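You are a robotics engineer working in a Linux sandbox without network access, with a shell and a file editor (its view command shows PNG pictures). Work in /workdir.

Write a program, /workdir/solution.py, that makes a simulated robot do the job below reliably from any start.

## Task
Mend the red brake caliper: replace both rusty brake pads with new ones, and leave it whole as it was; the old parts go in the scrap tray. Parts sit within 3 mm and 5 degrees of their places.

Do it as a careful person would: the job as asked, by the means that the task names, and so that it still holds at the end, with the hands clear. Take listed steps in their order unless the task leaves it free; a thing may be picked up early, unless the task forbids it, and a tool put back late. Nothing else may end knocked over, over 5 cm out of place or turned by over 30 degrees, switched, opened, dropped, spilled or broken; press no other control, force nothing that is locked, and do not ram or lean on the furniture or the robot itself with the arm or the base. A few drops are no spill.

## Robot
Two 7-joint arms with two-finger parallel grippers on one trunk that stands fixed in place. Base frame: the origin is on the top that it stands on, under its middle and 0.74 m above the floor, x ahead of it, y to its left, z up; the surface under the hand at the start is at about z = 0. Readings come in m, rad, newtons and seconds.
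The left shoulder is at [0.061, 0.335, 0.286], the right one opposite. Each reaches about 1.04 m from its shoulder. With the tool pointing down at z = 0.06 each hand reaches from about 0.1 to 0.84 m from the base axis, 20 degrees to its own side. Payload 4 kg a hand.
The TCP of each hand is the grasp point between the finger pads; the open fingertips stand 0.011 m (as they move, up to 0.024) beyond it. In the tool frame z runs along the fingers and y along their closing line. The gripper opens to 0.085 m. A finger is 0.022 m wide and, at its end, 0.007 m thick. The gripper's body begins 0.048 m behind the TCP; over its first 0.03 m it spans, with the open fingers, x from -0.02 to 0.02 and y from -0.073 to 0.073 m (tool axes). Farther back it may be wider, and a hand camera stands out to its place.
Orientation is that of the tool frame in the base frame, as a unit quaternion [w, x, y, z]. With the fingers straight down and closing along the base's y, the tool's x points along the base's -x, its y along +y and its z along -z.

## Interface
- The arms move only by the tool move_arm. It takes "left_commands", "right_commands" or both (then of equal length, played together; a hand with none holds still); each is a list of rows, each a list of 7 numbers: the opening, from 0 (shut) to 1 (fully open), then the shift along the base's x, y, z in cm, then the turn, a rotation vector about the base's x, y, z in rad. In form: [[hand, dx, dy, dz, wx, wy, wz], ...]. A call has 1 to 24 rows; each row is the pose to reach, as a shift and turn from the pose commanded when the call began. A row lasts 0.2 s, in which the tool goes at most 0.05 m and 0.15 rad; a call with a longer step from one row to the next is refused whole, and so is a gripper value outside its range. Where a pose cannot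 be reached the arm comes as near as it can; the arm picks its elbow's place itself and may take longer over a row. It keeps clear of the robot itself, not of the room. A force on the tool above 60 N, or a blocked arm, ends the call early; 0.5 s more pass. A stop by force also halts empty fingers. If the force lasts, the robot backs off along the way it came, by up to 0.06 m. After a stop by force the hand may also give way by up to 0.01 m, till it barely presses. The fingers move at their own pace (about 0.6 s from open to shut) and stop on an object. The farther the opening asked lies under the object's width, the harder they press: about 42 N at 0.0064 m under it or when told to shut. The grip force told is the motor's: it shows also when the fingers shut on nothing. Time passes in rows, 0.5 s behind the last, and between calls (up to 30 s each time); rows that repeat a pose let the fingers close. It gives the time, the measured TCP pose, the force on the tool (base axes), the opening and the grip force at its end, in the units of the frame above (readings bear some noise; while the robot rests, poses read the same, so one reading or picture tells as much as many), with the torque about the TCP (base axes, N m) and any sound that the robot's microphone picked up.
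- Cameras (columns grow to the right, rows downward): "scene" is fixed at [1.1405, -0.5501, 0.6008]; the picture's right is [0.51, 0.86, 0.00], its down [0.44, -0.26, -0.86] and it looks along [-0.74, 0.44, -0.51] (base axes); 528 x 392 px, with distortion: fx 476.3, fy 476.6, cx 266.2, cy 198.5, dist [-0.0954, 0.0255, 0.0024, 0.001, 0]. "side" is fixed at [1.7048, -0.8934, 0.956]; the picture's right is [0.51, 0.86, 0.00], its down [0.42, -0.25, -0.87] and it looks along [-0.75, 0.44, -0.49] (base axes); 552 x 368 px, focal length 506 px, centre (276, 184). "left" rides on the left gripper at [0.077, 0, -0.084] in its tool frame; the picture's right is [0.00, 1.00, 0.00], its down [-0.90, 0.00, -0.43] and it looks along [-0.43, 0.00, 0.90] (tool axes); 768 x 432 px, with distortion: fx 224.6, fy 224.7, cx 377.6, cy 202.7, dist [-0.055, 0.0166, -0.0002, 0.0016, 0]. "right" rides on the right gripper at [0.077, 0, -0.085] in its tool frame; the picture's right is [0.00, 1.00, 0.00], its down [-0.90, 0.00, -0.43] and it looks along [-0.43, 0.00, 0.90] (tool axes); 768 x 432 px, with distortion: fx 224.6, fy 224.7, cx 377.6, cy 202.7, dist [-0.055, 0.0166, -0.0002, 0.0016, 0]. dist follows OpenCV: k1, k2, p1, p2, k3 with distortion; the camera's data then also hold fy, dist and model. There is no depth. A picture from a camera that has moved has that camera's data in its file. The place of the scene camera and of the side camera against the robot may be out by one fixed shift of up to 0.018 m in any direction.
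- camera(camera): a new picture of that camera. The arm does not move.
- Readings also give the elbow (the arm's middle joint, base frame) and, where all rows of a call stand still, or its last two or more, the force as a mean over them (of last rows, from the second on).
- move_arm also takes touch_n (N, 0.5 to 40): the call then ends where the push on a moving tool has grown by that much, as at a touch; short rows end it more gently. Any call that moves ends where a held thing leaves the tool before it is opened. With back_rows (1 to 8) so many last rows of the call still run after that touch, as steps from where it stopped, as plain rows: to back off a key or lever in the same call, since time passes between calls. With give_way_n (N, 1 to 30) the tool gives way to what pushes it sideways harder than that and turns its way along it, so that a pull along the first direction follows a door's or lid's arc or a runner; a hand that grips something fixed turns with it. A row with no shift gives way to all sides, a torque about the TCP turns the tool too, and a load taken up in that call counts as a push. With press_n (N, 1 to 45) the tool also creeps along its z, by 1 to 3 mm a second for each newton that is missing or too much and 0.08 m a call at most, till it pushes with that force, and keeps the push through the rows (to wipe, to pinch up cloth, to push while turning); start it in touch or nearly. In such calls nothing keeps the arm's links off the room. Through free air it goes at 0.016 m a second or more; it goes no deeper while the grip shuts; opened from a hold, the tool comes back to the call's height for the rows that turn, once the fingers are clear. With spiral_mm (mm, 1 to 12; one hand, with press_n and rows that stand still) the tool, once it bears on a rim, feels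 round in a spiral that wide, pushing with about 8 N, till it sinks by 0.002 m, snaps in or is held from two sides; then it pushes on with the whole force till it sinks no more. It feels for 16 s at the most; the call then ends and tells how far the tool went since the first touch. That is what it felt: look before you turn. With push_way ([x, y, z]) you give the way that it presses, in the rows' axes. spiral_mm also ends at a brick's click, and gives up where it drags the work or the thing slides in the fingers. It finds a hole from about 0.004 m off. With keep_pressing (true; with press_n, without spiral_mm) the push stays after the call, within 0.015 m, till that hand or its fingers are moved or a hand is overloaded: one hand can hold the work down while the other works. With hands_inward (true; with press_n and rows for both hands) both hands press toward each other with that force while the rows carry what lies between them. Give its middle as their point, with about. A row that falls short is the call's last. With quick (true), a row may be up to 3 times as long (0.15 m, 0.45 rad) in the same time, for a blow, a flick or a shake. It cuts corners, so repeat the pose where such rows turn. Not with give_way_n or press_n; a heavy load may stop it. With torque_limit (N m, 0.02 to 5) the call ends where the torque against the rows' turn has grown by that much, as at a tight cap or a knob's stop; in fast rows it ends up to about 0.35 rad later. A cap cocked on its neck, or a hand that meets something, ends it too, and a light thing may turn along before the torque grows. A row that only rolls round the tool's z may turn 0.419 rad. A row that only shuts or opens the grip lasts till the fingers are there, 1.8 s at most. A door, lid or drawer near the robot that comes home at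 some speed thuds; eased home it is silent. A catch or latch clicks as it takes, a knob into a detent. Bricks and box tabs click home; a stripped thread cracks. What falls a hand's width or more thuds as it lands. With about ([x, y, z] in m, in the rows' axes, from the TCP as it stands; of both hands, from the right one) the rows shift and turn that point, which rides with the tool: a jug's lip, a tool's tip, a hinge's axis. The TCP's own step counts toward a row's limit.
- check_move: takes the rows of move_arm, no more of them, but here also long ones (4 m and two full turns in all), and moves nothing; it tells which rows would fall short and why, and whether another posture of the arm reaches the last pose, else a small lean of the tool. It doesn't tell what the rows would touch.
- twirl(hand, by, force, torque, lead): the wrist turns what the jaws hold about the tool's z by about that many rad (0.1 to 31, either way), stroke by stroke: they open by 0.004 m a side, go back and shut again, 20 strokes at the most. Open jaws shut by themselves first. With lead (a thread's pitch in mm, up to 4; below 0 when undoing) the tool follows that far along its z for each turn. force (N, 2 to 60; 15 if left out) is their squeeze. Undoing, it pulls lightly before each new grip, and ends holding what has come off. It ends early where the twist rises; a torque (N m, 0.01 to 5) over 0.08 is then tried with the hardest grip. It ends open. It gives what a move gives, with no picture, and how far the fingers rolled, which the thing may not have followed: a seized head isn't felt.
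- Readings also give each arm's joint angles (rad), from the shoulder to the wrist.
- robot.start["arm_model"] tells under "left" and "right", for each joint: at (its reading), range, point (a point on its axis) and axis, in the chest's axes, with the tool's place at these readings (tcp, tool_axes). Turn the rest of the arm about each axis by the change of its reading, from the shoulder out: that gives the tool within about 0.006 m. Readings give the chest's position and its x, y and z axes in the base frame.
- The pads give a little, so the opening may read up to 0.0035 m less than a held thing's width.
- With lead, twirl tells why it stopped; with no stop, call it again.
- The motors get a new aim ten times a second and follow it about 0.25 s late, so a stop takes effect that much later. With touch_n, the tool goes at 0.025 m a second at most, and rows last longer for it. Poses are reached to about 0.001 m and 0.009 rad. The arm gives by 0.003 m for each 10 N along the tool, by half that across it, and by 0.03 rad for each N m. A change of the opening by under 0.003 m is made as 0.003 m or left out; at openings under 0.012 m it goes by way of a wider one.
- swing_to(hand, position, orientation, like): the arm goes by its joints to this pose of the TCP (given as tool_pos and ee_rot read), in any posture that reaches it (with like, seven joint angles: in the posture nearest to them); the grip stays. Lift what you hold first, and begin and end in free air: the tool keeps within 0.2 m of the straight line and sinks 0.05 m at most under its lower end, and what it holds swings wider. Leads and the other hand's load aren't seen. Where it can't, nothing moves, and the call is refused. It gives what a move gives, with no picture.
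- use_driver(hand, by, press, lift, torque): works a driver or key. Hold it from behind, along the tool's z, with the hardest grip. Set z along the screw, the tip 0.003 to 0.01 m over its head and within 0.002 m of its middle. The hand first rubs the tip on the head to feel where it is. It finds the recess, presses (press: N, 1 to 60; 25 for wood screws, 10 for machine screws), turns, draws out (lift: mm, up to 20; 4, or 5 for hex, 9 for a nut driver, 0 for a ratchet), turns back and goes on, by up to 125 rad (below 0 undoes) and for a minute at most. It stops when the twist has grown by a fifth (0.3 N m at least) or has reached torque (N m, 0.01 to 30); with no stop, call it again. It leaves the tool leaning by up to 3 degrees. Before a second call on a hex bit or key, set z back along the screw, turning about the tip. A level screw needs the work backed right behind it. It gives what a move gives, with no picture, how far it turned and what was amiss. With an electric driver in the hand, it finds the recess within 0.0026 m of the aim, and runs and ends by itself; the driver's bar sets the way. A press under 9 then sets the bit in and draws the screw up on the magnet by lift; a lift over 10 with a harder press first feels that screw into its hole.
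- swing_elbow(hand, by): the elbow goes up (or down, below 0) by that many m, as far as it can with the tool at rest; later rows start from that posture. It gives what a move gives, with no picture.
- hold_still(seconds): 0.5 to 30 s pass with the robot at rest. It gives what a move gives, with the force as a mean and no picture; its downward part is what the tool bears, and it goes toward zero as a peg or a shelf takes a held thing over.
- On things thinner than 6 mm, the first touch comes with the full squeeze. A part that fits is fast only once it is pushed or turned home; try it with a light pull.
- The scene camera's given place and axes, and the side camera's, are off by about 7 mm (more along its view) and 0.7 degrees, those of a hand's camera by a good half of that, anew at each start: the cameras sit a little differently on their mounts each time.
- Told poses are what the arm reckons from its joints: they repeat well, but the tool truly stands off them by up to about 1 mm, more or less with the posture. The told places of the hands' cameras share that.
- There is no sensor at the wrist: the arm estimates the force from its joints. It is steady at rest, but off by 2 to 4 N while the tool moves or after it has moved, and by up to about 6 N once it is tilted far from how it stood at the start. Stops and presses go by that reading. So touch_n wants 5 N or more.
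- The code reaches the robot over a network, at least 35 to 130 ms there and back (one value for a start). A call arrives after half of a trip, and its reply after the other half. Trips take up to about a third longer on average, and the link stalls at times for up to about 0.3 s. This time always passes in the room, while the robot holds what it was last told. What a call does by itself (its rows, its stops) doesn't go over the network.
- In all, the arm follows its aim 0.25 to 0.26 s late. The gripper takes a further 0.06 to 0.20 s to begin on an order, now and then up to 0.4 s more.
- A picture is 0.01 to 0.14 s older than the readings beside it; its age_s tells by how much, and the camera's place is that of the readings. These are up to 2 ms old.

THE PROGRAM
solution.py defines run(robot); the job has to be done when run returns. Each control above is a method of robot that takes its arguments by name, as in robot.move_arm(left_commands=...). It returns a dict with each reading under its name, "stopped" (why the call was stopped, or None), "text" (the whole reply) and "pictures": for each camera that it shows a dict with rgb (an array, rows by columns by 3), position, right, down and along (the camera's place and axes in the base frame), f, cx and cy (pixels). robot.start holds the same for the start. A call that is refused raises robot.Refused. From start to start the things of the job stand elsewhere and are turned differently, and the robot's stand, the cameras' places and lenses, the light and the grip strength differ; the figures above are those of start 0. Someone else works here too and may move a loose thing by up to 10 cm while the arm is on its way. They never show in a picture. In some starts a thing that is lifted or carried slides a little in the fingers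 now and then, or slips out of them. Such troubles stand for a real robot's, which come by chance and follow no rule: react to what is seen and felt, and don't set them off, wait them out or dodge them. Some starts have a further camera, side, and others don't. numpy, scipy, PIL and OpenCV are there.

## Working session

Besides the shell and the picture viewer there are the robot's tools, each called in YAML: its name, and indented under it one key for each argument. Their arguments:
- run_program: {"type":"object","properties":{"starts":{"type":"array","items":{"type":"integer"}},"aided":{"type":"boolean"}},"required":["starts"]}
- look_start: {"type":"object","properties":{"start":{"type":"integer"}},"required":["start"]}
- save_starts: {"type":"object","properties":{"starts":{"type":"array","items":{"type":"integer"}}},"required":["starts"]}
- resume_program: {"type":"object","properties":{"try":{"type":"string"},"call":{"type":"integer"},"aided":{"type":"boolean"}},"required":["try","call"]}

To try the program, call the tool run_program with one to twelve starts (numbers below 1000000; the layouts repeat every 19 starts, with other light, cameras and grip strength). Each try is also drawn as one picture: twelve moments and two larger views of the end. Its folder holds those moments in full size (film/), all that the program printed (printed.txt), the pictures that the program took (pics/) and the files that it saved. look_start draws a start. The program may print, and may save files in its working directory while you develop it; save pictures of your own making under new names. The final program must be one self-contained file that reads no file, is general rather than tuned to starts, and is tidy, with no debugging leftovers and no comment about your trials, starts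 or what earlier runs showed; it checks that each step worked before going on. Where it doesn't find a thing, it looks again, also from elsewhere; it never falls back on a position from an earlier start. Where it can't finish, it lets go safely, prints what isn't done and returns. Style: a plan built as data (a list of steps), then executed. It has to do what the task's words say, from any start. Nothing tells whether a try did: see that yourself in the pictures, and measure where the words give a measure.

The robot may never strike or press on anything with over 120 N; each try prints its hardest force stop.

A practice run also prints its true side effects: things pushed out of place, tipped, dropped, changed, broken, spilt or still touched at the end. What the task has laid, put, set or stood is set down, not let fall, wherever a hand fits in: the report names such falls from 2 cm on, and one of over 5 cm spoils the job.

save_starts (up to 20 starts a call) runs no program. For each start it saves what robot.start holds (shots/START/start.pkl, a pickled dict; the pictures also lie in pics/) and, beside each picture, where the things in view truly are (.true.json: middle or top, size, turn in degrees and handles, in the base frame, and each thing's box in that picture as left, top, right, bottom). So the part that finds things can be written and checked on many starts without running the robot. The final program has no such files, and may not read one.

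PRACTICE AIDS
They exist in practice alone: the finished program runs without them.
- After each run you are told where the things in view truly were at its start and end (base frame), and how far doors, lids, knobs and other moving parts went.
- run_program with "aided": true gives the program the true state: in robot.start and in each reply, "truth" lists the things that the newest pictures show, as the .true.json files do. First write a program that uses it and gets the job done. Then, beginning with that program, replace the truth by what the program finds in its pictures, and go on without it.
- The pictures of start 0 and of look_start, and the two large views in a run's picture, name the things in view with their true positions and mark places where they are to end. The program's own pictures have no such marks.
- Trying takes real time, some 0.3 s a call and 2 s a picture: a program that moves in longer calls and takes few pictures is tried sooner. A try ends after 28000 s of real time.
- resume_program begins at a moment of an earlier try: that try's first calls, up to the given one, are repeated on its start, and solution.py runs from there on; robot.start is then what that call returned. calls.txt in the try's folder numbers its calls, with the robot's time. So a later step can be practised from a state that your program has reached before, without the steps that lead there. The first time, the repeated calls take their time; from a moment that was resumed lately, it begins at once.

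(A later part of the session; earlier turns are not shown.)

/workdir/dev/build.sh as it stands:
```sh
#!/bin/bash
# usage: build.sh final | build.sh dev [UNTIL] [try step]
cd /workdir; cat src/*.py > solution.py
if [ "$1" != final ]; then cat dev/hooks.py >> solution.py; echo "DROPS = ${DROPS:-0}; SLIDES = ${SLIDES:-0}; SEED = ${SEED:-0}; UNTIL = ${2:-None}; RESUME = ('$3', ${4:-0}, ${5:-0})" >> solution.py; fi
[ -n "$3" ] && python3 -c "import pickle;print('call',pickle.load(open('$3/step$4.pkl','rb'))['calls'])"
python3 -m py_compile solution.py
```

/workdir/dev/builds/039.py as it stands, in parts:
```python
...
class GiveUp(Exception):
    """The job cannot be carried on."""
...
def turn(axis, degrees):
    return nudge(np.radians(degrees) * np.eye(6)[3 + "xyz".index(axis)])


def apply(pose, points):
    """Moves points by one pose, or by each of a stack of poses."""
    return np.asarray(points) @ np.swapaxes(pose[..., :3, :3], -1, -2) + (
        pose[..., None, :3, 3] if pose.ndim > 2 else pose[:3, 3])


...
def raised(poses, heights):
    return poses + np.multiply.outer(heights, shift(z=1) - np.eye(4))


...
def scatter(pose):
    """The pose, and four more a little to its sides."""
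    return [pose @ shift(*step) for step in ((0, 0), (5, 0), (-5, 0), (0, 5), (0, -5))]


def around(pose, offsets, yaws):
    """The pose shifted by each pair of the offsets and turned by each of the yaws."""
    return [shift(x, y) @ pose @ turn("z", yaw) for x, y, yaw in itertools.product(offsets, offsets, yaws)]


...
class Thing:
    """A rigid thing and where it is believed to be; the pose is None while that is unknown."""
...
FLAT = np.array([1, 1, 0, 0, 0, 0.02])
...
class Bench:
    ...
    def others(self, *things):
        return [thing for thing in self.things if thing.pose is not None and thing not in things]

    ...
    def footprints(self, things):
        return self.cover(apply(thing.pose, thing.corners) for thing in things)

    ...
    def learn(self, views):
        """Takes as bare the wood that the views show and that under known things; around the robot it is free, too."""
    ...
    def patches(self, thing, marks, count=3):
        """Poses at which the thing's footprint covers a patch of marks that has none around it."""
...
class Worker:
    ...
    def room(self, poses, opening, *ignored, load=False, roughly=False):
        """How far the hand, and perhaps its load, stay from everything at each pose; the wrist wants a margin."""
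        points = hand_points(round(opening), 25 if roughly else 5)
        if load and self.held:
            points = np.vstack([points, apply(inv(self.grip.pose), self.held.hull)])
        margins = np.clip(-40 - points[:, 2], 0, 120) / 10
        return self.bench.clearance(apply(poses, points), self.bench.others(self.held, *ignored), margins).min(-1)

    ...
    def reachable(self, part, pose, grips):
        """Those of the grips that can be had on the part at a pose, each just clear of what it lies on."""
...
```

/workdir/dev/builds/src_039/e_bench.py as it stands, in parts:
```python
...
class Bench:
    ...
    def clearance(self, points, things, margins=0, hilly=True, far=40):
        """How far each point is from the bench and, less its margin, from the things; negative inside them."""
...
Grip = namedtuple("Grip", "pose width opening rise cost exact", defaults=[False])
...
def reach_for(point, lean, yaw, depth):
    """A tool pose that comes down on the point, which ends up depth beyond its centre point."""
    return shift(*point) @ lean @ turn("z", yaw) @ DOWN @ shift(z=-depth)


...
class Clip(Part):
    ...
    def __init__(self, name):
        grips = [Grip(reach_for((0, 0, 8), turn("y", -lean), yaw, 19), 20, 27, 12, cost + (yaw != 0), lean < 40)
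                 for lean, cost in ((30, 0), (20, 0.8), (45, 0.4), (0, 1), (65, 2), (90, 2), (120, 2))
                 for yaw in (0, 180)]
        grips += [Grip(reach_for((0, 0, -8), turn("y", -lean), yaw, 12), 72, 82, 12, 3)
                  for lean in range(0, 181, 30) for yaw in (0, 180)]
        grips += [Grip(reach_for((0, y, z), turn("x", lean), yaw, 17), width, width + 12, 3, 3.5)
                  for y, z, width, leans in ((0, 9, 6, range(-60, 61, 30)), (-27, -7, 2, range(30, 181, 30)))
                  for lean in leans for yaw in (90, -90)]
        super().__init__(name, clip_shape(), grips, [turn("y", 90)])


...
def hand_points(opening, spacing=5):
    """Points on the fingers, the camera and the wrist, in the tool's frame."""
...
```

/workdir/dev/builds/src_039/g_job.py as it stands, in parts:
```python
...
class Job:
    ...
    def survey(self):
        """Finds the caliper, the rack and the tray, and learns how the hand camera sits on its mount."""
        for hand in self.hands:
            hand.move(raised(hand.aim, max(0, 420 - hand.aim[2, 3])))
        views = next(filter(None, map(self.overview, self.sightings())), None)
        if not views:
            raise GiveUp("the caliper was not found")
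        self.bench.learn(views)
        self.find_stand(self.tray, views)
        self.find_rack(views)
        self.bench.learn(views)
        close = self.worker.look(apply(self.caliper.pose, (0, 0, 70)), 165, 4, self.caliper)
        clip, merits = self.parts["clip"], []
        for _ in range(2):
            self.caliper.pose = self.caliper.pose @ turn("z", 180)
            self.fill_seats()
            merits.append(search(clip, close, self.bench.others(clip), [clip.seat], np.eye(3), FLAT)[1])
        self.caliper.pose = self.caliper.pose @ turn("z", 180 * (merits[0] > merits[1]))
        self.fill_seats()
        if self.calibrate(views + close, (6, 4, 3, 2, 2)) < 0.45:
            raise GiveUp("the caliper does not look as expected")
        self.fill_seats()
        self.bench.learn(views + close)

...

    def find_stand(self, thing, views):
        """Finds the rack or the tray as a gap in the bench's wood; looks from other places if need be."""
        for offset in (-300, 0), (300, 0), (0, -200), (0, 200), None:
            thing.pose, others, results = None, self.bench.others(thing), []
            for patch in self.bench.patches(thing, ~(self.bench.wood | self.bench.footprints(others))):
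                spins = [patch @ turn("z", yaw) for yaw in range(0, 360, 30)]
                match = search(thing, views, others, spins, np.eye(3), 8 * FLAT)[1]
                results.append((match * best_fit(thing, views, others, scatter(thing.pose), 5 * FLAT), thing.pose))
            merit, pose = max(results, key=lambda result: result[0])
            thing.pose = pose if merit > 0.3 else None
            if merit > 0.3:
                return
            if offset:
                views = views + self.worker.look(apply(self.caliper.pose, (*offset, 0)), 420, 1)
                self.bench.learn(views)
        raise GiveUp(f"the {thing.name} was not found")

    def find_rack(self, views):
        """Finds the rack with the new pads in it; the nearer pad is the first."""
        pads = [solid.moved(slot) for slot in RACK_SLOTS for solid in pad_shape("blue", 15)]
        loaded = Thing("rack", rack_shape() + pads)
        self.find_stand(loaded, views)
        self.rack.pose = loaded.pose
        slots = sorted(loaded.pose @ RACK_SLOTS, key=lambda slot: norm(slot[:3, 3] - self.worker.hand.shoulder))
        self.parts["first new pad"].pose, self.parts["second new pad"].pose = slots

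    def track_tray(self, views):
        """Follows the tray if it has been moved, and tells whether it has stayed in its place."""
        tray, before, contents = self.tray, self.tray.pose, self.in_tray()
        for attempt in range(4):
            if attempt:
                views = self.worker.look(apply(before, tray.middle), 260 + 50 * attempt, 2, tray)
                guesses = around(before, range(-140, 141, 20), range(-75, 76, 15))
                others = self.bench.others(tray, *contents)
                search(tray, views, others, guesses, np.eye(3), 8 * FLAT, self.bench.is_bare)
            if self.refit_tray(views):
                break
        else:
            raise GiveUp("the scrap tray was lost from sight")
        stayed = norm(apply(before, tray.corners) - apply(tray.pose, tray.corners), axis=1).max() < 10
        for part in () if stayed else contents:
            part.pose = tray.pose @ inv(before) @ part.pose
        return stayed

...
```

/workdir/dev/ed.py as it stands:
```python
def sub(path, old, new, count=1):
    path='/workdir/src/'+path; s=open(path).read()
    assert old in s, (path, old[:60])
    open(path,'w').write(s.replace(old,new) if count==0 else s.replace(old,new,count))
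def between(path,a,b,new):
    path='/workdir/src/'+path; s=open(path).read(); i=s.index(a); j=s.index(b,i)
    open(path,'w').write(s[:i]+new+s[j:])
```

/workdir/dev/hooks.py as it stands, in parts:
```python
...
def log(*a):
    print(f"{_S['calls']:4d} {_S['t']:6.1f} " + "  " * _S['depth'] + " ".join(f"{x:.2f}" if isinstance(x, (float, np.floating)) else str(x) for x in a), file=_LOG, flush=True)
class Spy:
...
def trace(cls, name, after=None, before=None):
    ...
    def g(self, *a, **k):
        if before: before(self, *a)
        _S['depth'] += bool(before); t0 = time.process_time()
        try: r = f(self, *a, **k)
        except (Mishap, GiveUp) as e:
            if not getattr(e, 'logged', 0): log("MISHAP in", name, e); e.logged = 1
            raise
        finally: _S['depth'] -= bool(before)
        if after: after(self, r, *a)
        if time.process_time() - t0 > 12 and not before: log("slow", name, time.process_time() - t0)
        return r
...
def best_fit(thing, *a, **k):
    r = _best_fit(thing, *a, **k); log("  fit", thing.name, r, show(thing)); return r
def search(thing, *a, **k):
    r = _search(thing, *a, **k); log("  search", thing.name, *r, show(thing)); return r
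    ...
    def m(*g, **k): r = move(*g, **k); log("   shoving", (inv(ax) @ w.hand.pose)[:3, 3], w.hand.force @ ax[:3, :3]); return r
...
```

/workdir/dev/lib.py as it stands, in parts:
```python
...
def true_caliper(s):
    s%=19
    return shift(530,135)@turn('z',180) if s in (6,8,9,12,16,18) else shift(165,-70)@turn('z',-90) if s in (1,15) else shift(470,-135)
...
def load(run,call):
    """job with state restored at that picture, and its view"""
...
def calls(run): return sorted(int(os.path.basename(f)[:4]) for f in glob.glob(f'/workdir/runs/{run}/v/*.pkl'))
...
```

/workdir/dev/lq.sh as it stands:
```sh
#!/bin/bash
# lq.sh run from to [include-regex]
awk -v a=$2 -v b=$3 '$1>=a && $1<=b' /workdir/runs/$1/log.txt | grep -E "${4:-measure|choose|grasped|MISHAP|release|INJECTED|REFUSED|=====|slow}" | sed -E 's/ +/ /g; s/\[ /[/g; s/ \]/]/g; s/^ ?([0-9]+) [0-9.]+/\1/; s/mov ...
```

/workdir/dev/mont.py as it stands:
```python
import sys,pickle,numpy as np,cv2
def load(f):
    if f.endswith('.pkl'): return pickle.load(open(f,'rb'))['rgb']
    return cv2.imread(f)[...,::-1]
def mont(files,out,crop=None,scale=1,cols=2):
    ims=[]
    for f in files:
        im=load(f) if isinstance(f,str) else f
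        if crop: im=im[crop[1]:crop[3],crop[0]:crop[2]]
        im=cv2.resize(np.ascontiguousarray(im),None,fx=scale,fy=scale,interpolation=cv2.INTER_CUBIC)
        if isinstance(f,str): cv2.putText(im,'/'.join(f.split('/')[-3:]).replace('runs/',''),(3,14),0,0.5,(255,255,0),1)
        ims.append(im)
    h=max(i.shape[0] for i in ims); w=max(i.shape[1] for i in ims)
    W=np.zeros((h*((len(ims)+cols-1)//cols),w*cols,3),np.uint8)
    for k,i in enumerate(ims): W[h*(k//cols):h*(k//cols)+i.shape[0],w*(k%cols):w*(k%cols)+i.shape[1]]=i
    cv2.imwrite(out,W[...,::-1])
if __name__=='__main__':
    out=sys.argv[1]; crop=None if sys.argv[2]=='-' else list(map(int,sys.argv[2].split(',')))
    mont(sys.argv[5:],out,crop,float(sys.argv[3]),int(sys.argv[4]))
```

```bash
cd /workdir; for s in 200 202 204 205 208 210 214 218; do echo "## $s"; W=95 dev/lq.sh 039_start$s 1 3000 'MISHAP|INJECTED|REFUSED|reach|limit|blocked' | sed 's/INJECTED //; s/MISHAP in/M/' | cut -c1-70 | head -22 | tr '\n' ';' | cut -c1-900; echo; done
```

```text
## 200
36 SLIDE clip [-0. 0. 5.1];198 SLIDE pin [0. -0. 2.7];226 SLIDE spring [-0. 0. 3.3];253 SLIDE old pad [-0. 0. 5.7];320 SLIDE new pad [-0. 0. 4.3];376 SLIDE new pad [0. -0. 3.9];411 SLIDE spring [-0. -0. 8.4];462 M fit the spring does not go in;529 SLIDE pin [0. -0. 1.6];714 SLIDE clip [0. -0. 5.6];789 M fit the clip does not go in;

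## 202
167 M twist the pin slipped out of the fingers;246 DROP pin [585 59 134];248 M go the pin slipped out of the fingers;302 SLIDE old pad [0. -0. 3.3];335 SLIDE old pad [-0. -0. 4.7];369 SLIDE new pad [0. 0. 4.6];428 SLIDE new pad [-0. 0. 5.];462 SLIDE spring [0. -0. 3.5];463 DROP spring [278 80 58];465 M take the spring slipped out of the fingers;615 SLIDE pin [-0. 0. 1.9];

## 204
39 SLIDE clip [0. -0. 7.7];333 DROP new pad [261 -152 90];335 M take the new pad slipped out of the fingers;399 SLIDE spring [0. 0. 8.7];444 M fit the spring does not go in;594 SLIDE pin [0. -0. 1.9];695 DROP clip [755 -34 83];697 M take the clip slipped out of the fingers;786 SLIDE clip [0. -0. 6.3];

## 205
245 SLIDE pin [1.1 0. 2.8];269 SLIDE spring [0. -0. 3.8];337 SLIDE old pad [0. 0. 5.2];424 ! [123 171 75] [-1.5 -12 2.] stopped in row 7 (right hand): the ar;424 M find the arm was stopped;650 M find the new pad was not found;

## 208
190 SLIDE pin [-0. 0. 3.];244 DROP old pad [507 135 112];246 M take the old pad slipped out of the fingers;307 SLIDE old pad [0. 0. 4.5];405 SLIDE new pad [0. -0. 5.2];440 SLIDE spring [0. -0. 3.1];517 M fit the spring does not go in;599 SLIDE pin [-0. -0.4 1.5];733 SLIDE clip [-0. 0. 3.6];765 M fit the clip slipped out of the fingers;      3 805 M grasp the fingers missed the clip;

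## 210
119 SLIDE pin [0.3 0. 1.7];174 M twist the pin slipped out of the fingers;281 SLIDE spring [0. 0. 7.8];382 SLIDE new pad [-0. 0. 4.7];416 SLIDE new pad [0. 0. 5.8];477 SLIDE spring [0. -0. 8.1];526 M fit the spring does not go in;612 M twist the pin slipped out of the fingers;748 SLIDE pin [0. 0. 3.4];870 SLIDE clip [-0. -0. 7.7];936 M fit the clip does not go in;

## 214
39 SLIDE clip [0. -0. 3.8];143 SLIDE pin [0. -0. 2.5];212 SLIDE pin [-0. -0. 1.6];236 SLIDE spring [-0. 0. 8.9];263 SLIDE old pad [0. -0. 7.8];297 DROP old pad [449 -134 159];299 M take the old pad slipped out of the fingers;327 SLIDE old pad [1.2 -0. 5.8];398 SLIDE new pad [0. 0. 4.8];431 DROP spring [620 -100 58];433 M take the spring slipped out of the fingers;634 SLIDE pin [-0. -0.2 3.5];725 SLIDE clip [0. -0. 4.8];808 M fit the clip does not go in;

## 218
38 SLIDE clip [-0. -0. 6.8];141 SLIDE pin [0. 0. 2.9];289 DROP old pad [508 134 128];291 M take the old pad slipped out of the fingers;353 SLIDE old pad [-0. -0. 7.9];385 SLIDE new pad [0. 0. 6.];442 SLIDE new pad [-0. 0. 8.8];476 SLIDE spring [-0. 0. 6.9];538 M fit the spring does not go in;783 SLIDE clip [-0. -0. 6.7];795 ! [560 135 121] [-0.3 -0.7 -0.4] stopped in row 8 (left hand): the;844 M fit the clip does not go in;849 M go the clip slipped out of the fingers;
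```

```bash
cd /workdir && W=150 dev/lq.sh 039_start205 1 3000 'measure|choose|grasped|MISHAP|release|INJECTED|REFUSED|=====|felt|reach' | awk '/fit the new/{n++} n>=2' | head -40
```

```text
545 ===== fit the new pad cpu 117 pics 93
551 measure new pad False [264 -485 36] ypr [108 0.5 0.5] err [98 -396 -35] ty 90 tilt 0
587 measure new pad False [136 190 -9.2] ypr [-96 -84 -91] err [-7.8 52 -45] ty -91 tilt 0
597 measure new pad False [117 196 -14] ypr [103 -69 -102] err [-25 61 -51] ty -90 tilt 7
629 measure new pad False [117 191 -11] ypr [-35 88 -138] err [-26 52 -47] ty -90 tilt 0
640 measure new pad False [127 166 14] ypr [-87 12 -4.4] err [-16 27 -21] ty -90 tilt 0
650 measure new pad False [129 166 15] ypr [-87 12 -3.7] err [-14 27 -21] ty -90 tilt 0
650 MISHAP in find the new pad was not found
```

```bash
cd /workdir && W=165 dev/lq.sh 039_start205 345 552 'measure|choose|grasped|MISHAP|release|INJECTED|REFUSED|=====|felt|reach|stopped' | head -44; grep -E '^ 424 ' runs/039_start205/log.txt | head -2 | cut -c1-230
```

```text
345 release old pad [213 -287 31] ypr [-68 45 -0.2] [-0.2 -0.1 -1.2]
352 measure old pad True [212 -284 7.] ypr [-166 88 -97] err [0.7 0.3 -1.] ty 113 tilt 90
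352 ===== fit the new pad cpu 50 pics 45
357 measure new pad False [246 -425 32] ypr [111 1.9 0.6] err [101 -563 -3.9] ty -90 tilt 0
393 measure new pad False [144 289 -16] ypr [-103 78 -126] err [-0.8 87 -52] ty -90 tilt 0
422 measure new pad False [121 275 0.6] ypr [-81 -67 -85] err [-23 73 -35] ty -90 tilt 0
424 ! [123 171 75] [-1.5 -12 2.] stopped in row 7 (right hand): the arm was blocked (hand on something outside); the commanded pose is now the 
424 MISHAP in find the arm was stopped
432 measure new pad False [142 254 5.8] ypr [-87 54 -166] err [-2.8 52 -30] ty -90 tilt 0
448 measure new pad True [144 205 32] ypr [-90 0. -0.] err [-0.6 3.5 -3.5] ty -90 tilt 0
448 choose: none
448 choose grip [10 5. 68] [-1.7 -3. -9.4] w 0 cost 1.71 goal [105 190 -0.] tool z [-3. 1.7 -9.4]
466 measure new pad False [137 210 30] ypr [-83 11 -11] err [-6.2 8.8 -5.9] ty -90 tilt 0
480 measure new pad True [142 205 34] ypr [-89 5. -1.7] err [-1.6 3.2 -2.] ty -90 tilt 0
480 choose: none
480 choose grip [7.5 3.5 56] [0. -2.1 -9.8] w 15 cost 0.89 goal [413 -283 0.] tool z [1. -1.8 -9.8]
493 grasped new pad [146 199 57] w 14
501 release new pad [419 -279 30] ypr [30 0.1 0.1] [-0.2 -1.4 -0.3]
513 measure new pad True [419 -278 32] ypr [30 0. -0.] err [0.1 -0.3 0.6] ty 30 tilt 0
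513 choose grip [7.5 0. 57] [0. 0. -10] w 15 cost 0.00 goal [165 -95 40] tool z [-0. -0. -10]
524 grasped new pad [419 -277 57] w 14
532 felt new pad [0.2 -0.2 5.2] 8
533 felt new pad [0.3 -0.2 5.1] 18
534 release new pad [165 -88 77] ypr [90 -0. 0.1] seat [-0.1 -0.6 5.4] [-0.2 0.4 -2.1]
545 measure new pad True [165 -88 72] ypr [90 0. 0.] seat [0. 0. 0.] err [-0.8 0.7 0.5] ty 90 tilt 0
545 ===== fit the new pad cpu 117 pics 93
551 measure new pad False [264 -485 36] ypr [108 0.5 0.5] err [98 -396 -35] ty 90 tilt 0
 424  947.4       ! move_arm [123.6 171.9  75.5] [ -1.5 -12.5   2. ] stopped in row 7 (right hand): the arm was blocked (hand on something outside); the commanded pose is now the 
 424  947.4     MISHAP in find the arm was stopped
```

```bash
cd /workdir && W=150 dev/lq.sh 039_start218 783 860 'measure|grasped|MISHAP|release|INJECTED|felt|stopped' | head -24; echo; W=150 dev/lq.sh 039_start208 730 900 'measure|choose|grasped|MISHAP|release|INJECTED|felt|stopped' | head -30
```

```text
783 INJECTED SLIDE clip [-0. -0. 6.7]
794 felt clip [-1. -0.2 1.2] 8
795 ! [560 135 121] [-0.3 -0.7 -0.4] stopped in row 8 (left hand): the force on the tool passed its limit at 60 N (the readings are from after the 
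844 MISHAP in fit the clip does not go in
849 ! [652 273 74] [-1.9 1.2 -1.3] stopped in row 11 (left hand): the held thing left the tool; the commanded pose is now the measured one
849 MISHAP in go the clip slipped out of the fingers

732 grasped clip [634 300 20] w 20
733 INJECTED SLIDE clip [-0. 0. 3.6]
745 felt clip [-0.5 0.1 5.1] 8
752 felt clip [0.8 0.1 -1.9] 8
763 felt clip [-0.8 1.1 9.9] 8
765 ! [557 134 134] [0.5 1.5 -2.6] stopped in row 4 (left hand): the held thing left the tool; the commanded pose is now the measured one
765 MISHAP in fit the clip slipped out of the fingers
777 measure clip False [640 155 9.6] ypr [-130 59 26] err [0.7 3.6 6.6] ty -152 tilt 90
794 measure clip True [639 152 3.] ypr [-152 90 0.] err [-0.3 0.4 -0.] ty -152 tilt 90
      2 794 choose: none
794 choose grip [-29 0. 8.] [10 0. 0.] w 20 cost 2.00 goal [360 100 3.] tool z [-0. 0. -10]
805 MISHAP in grasp the fingers missed the clip
816 measure clip True [639 152 3.1] ypr [-152 90 0.] err [-0.6 0.4 0.1] ty -152 tilt 90
      2 816 choose: none
816 choose grip [-29 0. 8.] [10 -0. 0.] w 20 cost 3.95 goal [360 100 3.] tool z [0. 0. -10]
828 MISHAP in grasp the fingers missed the clip
839 measure clip True [639 152 2.9] ypr [-152 90 0.] err [-0.4 0.2 -0.1] ty -152 tilt 90
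      2 839 choose: none
839 choose grip [-29 0. 8.] [10 -0. 0.] w 20 cost 5.90 goal [360 100 3.] tool z [0. 0. -10]
849 MISHAP in grasp the fingers missed the clip
862 measure clip True [639 152 2.9] ypr [-151 90 0.] err [-0.3 0.2 -0.1] ty -152 tilt 90
      2 862 choose: none
862 choose grip [-17 0. -8.] [10 -0. 0.] w 72 cost 8.45 goal [360 100 3.] tool z [0. 0. -10]
875 grasped clip [646 155 15] w 72
882 release clip [360 100 3.1] ypr [90 89 -0.] [0.9 1.8 1.6]
893 measure clip True [360 100 3.1] ypr [90 90 0.] err [-0.6 0.2 0.1] ty 90 tilt 90
893 choose: none
893 choose grip [-25 0. 16] [9.1 -0. -4.2] w 20 cost 2.56 goal [640 300 3.] tool z [4.2 -0. -9.1]
```

```bash
cd /workdir && W=110 dev/lq.sh 039_start205 0 45 'rack|tray|calibrate' | head -30; ls runs/039_start205/v | head -12 | tr '\n' ' '; cat > /tmp/t.py <<'E'
exec(open('/workdir/dev/lib.py').read())
run='039_start205'; cs=calls(run)[:4]
vs=[load(run,c)[1] for c in cs]
from PIL import Image
ims=[cv2.resize(np.clip(v.rgb,0,255).astype(np.uint8),(640,360)) for v in vs]
Image.fromarray(np.vstack([np.hstack(ims[:2]),np.hstack(ims[2:])])).save('/tmp/m.png')
E
python3 /tmp/t.py
```

```text
14 calibrate 0.83 [165 -69 52] ypr [90 0. 0.] [0.3 -0.9 -4.2 0.1 0. 0.1]
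14 search scrap tray 0.46 0.86 [223 -335 15] ypr [102 0. 0.] err [3.2 -0.8 0.] ty -69 tilt 0
14 fit scrap tray 0.96 [220 -335 15] ypr [111 0. 0.] err [0.2 -0.6 0.] ty -69 tilt 0
14 search scrap tray 0.10 0.50 [134 182 15] ypr [89 0. 0.] err [-86 517 0.] ty -69 tilt 0
14 fit scrap tray 0.38 [129 191 15] ypr [90 0. 0.] err [-90 526 0.] ty -69 tilt 0
14 search scrap tray 0.44 0.84 [238 -389 15] ypr [-76 0. 0.] err [18 -54 0.] ty -69 tilt 0
14 fit scrap tray 0.58 [240 -390 15] ypr [-69 0. 0.] err [20 -55 0.] ty -69 tilt 0
14 search rack 0.00 0.83 [255 -460 34] ypr [110 0. 0.] 
14 fit rack 0.81 [253 -455 34] ypr [109 0. 0.] 
14 search rack 0.29 0.69 [145 173 34] ypr [-89 0. 0.] 
14 fit rack 0.75 [144 171 34] ypr [-89 0. 0.] 
14 search rack 0.00 0.00 [100 -555 34] ypr [-160 0. 0.] 
14 fit rack 0 [100 -555 34] ypr [-160 0. 0.] 
24 calibrate 0.83 [165 -69 52] ypr [-89 0. 0.] [-0.6 -1.1 -2. 0.1 0.1 0.]
0008.pkl 0011.pkl 0014.pkl 0018.pkl 0020.pkl 0022.pkl 0024.pkl 0026.pkl 0028.pkl 0052.pkl 0054.pkl 0058.pkl /workdir/src/e_bench.py:35: RuntimeWarning: overflow encountered in multiply
  return cv2.distanceTransform(mask.astype(np.uint8), cv2.DIST_L2, 5) * self.CELL
```

View /tmp/m.png

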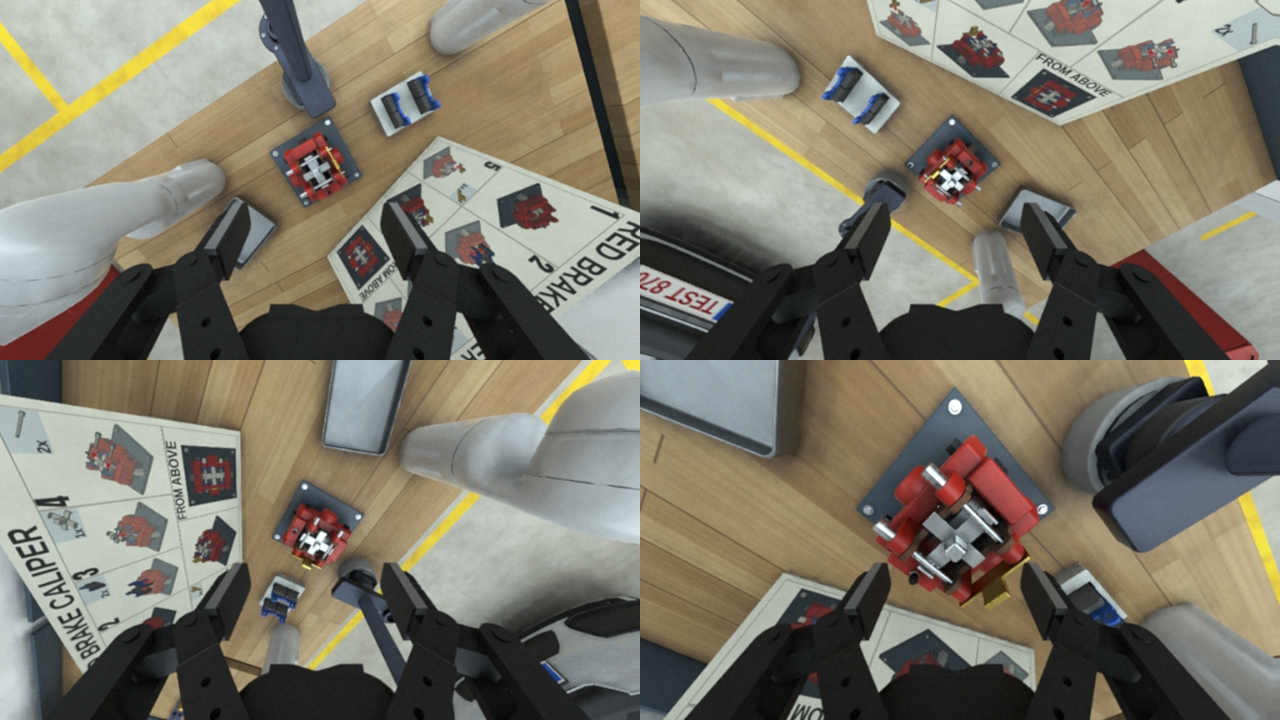

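```bash
cd /workdir && cat > /tmp/t.py <<'E'
import glob,re,numpy as np
R={'rack':[[],[]],'scrap tray':[[],[]]}
for f in sorted(glob.glob('/workdir/runs/0[23]*/log.txt')):
    if int(f.split('/')[-2][:3])<26: continue
    L=[]
    for l in open(f):
        if '=====' in l: break
        L.append(l)
    s=int(f.split('start')[1].split('/')[0])%19
    rack=(770,155) if s in (6,8,9,12,16,18) else (145,170) if s in (1,15) else (230,-155)
    for a,b in zip(L,L[1:]):
        m=re.search(r'search (rack|scrap tray) (\S+) (\S+)',a); n=re.search(r'fit (rack|scrap tray) (\S+) \[([^\]]*)\]',b)
        if not (m and n): continue
        c=np.array(n[3].split(),float); e=re.search(r'err \[([^\]]*)\]',b)
        ok=np.hypot(*(c[:2]-rack))<8 if m[1]=='rack' else bool(e) and np.linalg.norm(np.array(e[1].split(),float))<8
        R[m[1]][int(ok)].append((float(m[2]),float(m[3]),float(n[2]),f.split('/')[-2]))
for k,(bad,good) in R.items():
    print(k,len(good),len(bad))
    print(' worst good',sorted(good,key=lambda r:r[0]*r[2])[:4]); print(' min gain',min(good)[0],'min fit',min(r[2] for r in good))
    print(' best bad',sorted(bad,key=lambda r:-r[0]*r[2])[:6])
E
python3 /tmp/t.py
```

```text
rack 60 120
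 worst good [(0.27, 0.67, 0.67, '037_start199'), (0.29, 0.69, 0.63, '028_start141'), (0.29, 0.69, 0.64, '027_start126'), (0.28, 0.68, 0.67, '027_start118')]
 min gain 0.27 min fit 0.63
 best bad [(0.39, 0.76, 0.69, '028_start147'), (0.26, 0.5, 0.61, '030_start188'), (0.3, 0.7, 0.44, '030_start170'), (0.13, 0.26, 1.0, '028_start144'), (0.27, 0.67, 0.47, '030_start183'), (0.5, 0.88, 0.25, '027_start118')]
scrap tray 46 134
 worst good [(0.4, 0.8, 0.58, '030_start177'), (0.41, 0.8, 0.6, '027_start126'), (0.4, 0.8, 0.66, '028_start141'), (0.35, 0.75, 0.76, '037_start199')]
 min gain 0.35 min fit 0.58
 best bad [(0.47, 0.87, 0.9, '028_start144'), (0.47, 0.87, 0.88, '039_start200'), (0.49, 0.89, 0.75, '030_start184'), (0.45, 0.85, 0.76, '030_start171'), (0.32, 0.72, 0.87, '029_start161'), (0.29, 0.69, 0.94, '030_start170')]
```

```bash
cd /workdir && cat > /tmp/ed4.py <<'E'
exec(open('/workdir/dev/ed.py').read())
between('g_job.py','    def find_stand(self, thing, views):','            if offset:','''    def find_stand(self, thing, colour, views):
        """Finds the rack or the tray as a gap in the wood with its telling colour; else looks from other places."""
        mark = Thing(thing.name, [solid for solid in thing.solids if solid.colour == colour])
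        for offset in (-300, 0), (300, 0), (0, -200), (0, 200), None:
            thing.pose, others, sights = None, self.bench.others(thing), []
            for patch in self.bench.patches(thing, ~(self.bench.wood | self.bench.footprints(others))):
                gain, _ = search(thing, views, others, around(patch, [0], range(0, 360, 30)), np.eye(3), 8 * FLAT)
                fit = best_fit(thing, views, others, scatter(thing.pose), 5 * FLAT)
                _, match = search(mark, views, [thing, *others], [thing.pose], np.eye(3), 0 * FLAT)
                sights.append(Sight(gain * fit * match, thing.pose))
            best = max(sights, key=lambda sight: sight.merit)
            thing.pose = best.pose if best.merit > 0.06 else None
            if thing.pose is not None:
                return
''')
sub('g_job.py','self.find_stand(self.tray, views)','self.find_stand(self.tray, "steel", views)')
sub('g_job.py','self.find_stand(loaded, views)','self.find_stand(loaded, "blue", views)')
E
python3 /tmp/ed4.py; cat > dev/e34.py <<'E'
# replays the search for the tray and the rack
exec(open('/workdir/dev/lib.py').read())
import warnings; warnings.simplefilter('ignore')
_S=Sight; L=[]
def Sight(m,p):
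    f=sys._getframe(1).f_locals; L.append((f['thing'].name,m,f['gain'],f['fit'],f['match'],p[:2,3])); return _S(m,p)
out=[]
for run in sorted(r.split('/')[-1] for g in sys.argv[2:] for r in glob.glob(f'/workdir/runs/{g}_*')):
    cs=calls(run)
    if not cs or cs[0]>12: continue
    k=next(k for k,c in enumerate(cs) if pickle.load(open(f'/workdir/runs/{run}/v/{c:04d}.pkl','rb'))['state']['poses']['caliper'][0] is not None)
    vs=[load(run,c)[1] for c in cs[max(k-3,0):k]]; job=load(run,cs[k])[0]
    for v in vs: v.pose=v.pose@job.worker.lens
    tray=pickle.load(open(f'/workdir/runs/{run}/step0.pkl','rb'))['poses']['scrap tray'][0][:2,3]; rack=apply(true_caliper(int(run.split('start')[1])),(-240,-20,0))[:2]
    for t in [job.rack,job.tray,*job.parts.values()]: t.pose=None
    b=job.bench; b.wood=b.bare=b.free=b.wood&False; b.learn(vs); job.worker.look=lambda *a:1/0; L.clear()
    try: job.find_stand(job.tray,'steel',vs); job.find_rack(vs)
    except ZeroDivisionError: print(run,'looks again')
    out+=[(n,norm(p-(rack if n=='rack' else tray)),*np.round([m,g,f,x],2).tolist(),run) for n,m,g,f,x,p in L]
pickle.dump(out,open(sys.argv[1],'wb'))
E
(timeout 570 python3 dev/e34.py /tmp/o1.pkl 026 027 028 029 & timeout 570 python3 dev/e34.py /tmp/o2.pkl 030 037 039; wait); cat > dev/e34b.py <<'E'
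import pickle
o=pickle.load(open('/tmp/o1.pkl','rb'))+pickle.load(open('/tmp/o2.pkl','rb'))
for n in ('rack','scrap tray'):
    g=sorted(r[2:] for r in o if r[0]==n and r[1]<8); b=sorted((r[2:]+(round(r[1]),) for r in o if r[0]==n and r[1]>=8),reverse=True)
    print(n,len(g),len({r[-1] for r in o}),'\n good',g[:4],'\n bad',b[:6])
E
python3 dev/e34b.py
```

```text
rack 60 60 
 good [(0.12, 0.27, 0.74, 0.61, '037_start190'), (0.12, 0.28, 0.67, 0.62, '027_start118'), (0.12, 0.28, 0.7, 0.63, '030_start182'), (0.12, 0.29, 0.63, 0.64, '028_start141')] 
 bad [(0.01, 0.5, 0.36, 0.04, '027_start118', 563), (0.01, 0.32, 0.3, 0.06, '030_start187', 320), (0.01, 0.31, 0.41, 0.05, '027_start130', 319), (0.01, 0.31, 0.37, 0.05, '037_start186', 690), (0.01, 0.31, 0.37, 0.05, '028_start151', 298), (0.01, 0.3, 0.44, 0.05, '030_start170', 293)]
scrap tray 60 60 
 good [(0.17, 0.33, 0.57, 0.86, '027_start122'), (0.19, 0.33, 0.75, 0.77, '039_start202'), (0.2, 0.31, 0.77, 0.81, '028_start151'), (0.2, 0.47, 0.5, 0.85, '030_start178')] 
 bad [(0.21, 0.44, 0.58, 0.84, '039_start205', 59), (0.12, 0.4, 0.33, 0.9, '029_start167', 493), (0.11, 0.35, 0.46, 0.7, '028_start141', 15), (0.11, 0.33, 0.52, 0.67, '030_start187', 21), (0.09, 0.4, 0.31, 0.73, '027_start132', 489), (0.08, 0.38, 0.29, 0.72, '027_start130', 436)]
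```

```bash
cd /workdir && cat > /tmp/ed5.py <<'E'
exec(open('/workdir/dev/ed.py').read())
sub('g_job.py','def find_stand(self, thing, colour, views):','def find_stand(self, thing, views, colour="steel", merit=0.14):')
sub('g_job.py','best.merit > 0.06','best.merit > merit')
sub('g_job.py','self.find_stand(self.tray, "steel", views)','self.find_stand(self.tray, views)')
sub('g_job.py','self.find_stand(loaded, "blue", views)','self.find_stand(loaded, views, "blue", 0.05)')
sub('g_job.py','''            raise GiveUp("the scrap tray was lost from sight")''','''            self.find_stand(tray, views)''')
sub('e_bench.py','''        grips = [Grip(reach_for((0, 0, 8), turn("y", -lean), yaw, 19), 20, 27, 12, cost + (yaw != 0), lean < 40)
''','''        def rise(lean):
            return min(12, 5 + abs(lean - 90) // 7)

        grips = [Grip(reach_for((0, 0, 8), turn("y", -lean), yaw, 19), 20, 27, rise(lean), cost + (yaw != 0), lean < 40)
''')
sub('e_bench.py','yaw, 12), 72, 82, 12, 3)','yaw, 12), 72, 82, rise(lean), 3)')
E
python3 /tmp/ed5.py; sed -i "s/job.find_stand(job.tray,'steel',vs)/job.find_stand(job.tray,vs)/" dev/e34.py; python3 dev/lint.py
cat > /tmp/t.py <<'E'
exec(open('/workdir/dev/lib.py').read())
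run='039_start208'; job,v=load(run,[c for c in calls(run) if c>794][0]); w=job.worker; p=job.parts['clip']; print(p.centre)
for g in w.reachable(p,p.pose,p.grips): print(g.pose[:3,3],g.width,g.cost)
T=p.pose@reach_for((0,0,8),turn('y',-90),0,19)
for r in range(0,13,2): print(r,[ (t.name,round(job.bench.clearance(apply(raised(T,r),hand_points(27)),[t],hilly=False,margins=0).min(),1)) for t in (job.caliper,job.rack)],w.room(raised(T,r),27,p))
E
python3 /tmp/t.py | head -20
```

```text
unused def run
[639.67 152.38   2.98]
[-17.   0.  -8.] 72 3.0
0 [('caliper', np.float64(-1.7)), ('rack', np.float64(-1.7))] -1.729628501034366
2 [('caliper', np.float64(-0.5)), ('rack', np.float64(0.3))] -0.45026174621969517
4 [('caliper', np.float64(-2.0)), ('rack', np.float64(2.3))] -2.027534972688187
6 [('caliper', np.float64(-1.7)), ('rack', np.float64(4.3))] -1.7296285010343757
8 [('caliper', np.float64(0.3)), ('rack', np.float64(6.3))] 0.2703714989656252
10 [('caliper', np.float64(2.3)), ('rack', np.float64(8.3))] 2.270371498965625
12 [('caliper', np.float64(4.3)), ('rack', np.float64(10.3))] 2.9523794274228345
```

```bash
cd /workdir && SLIDES=0.1 DROPS=0.15 SEED=6 dev/build.sh dev; cp solution.py dev/builds/040.py; cp -r src dev/builds/src_040; df -h /workdir | tail -1; du -sh runs
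```

```text
/dev/vda        252G  9.5G   72G  12% /
8.0G	runs
```

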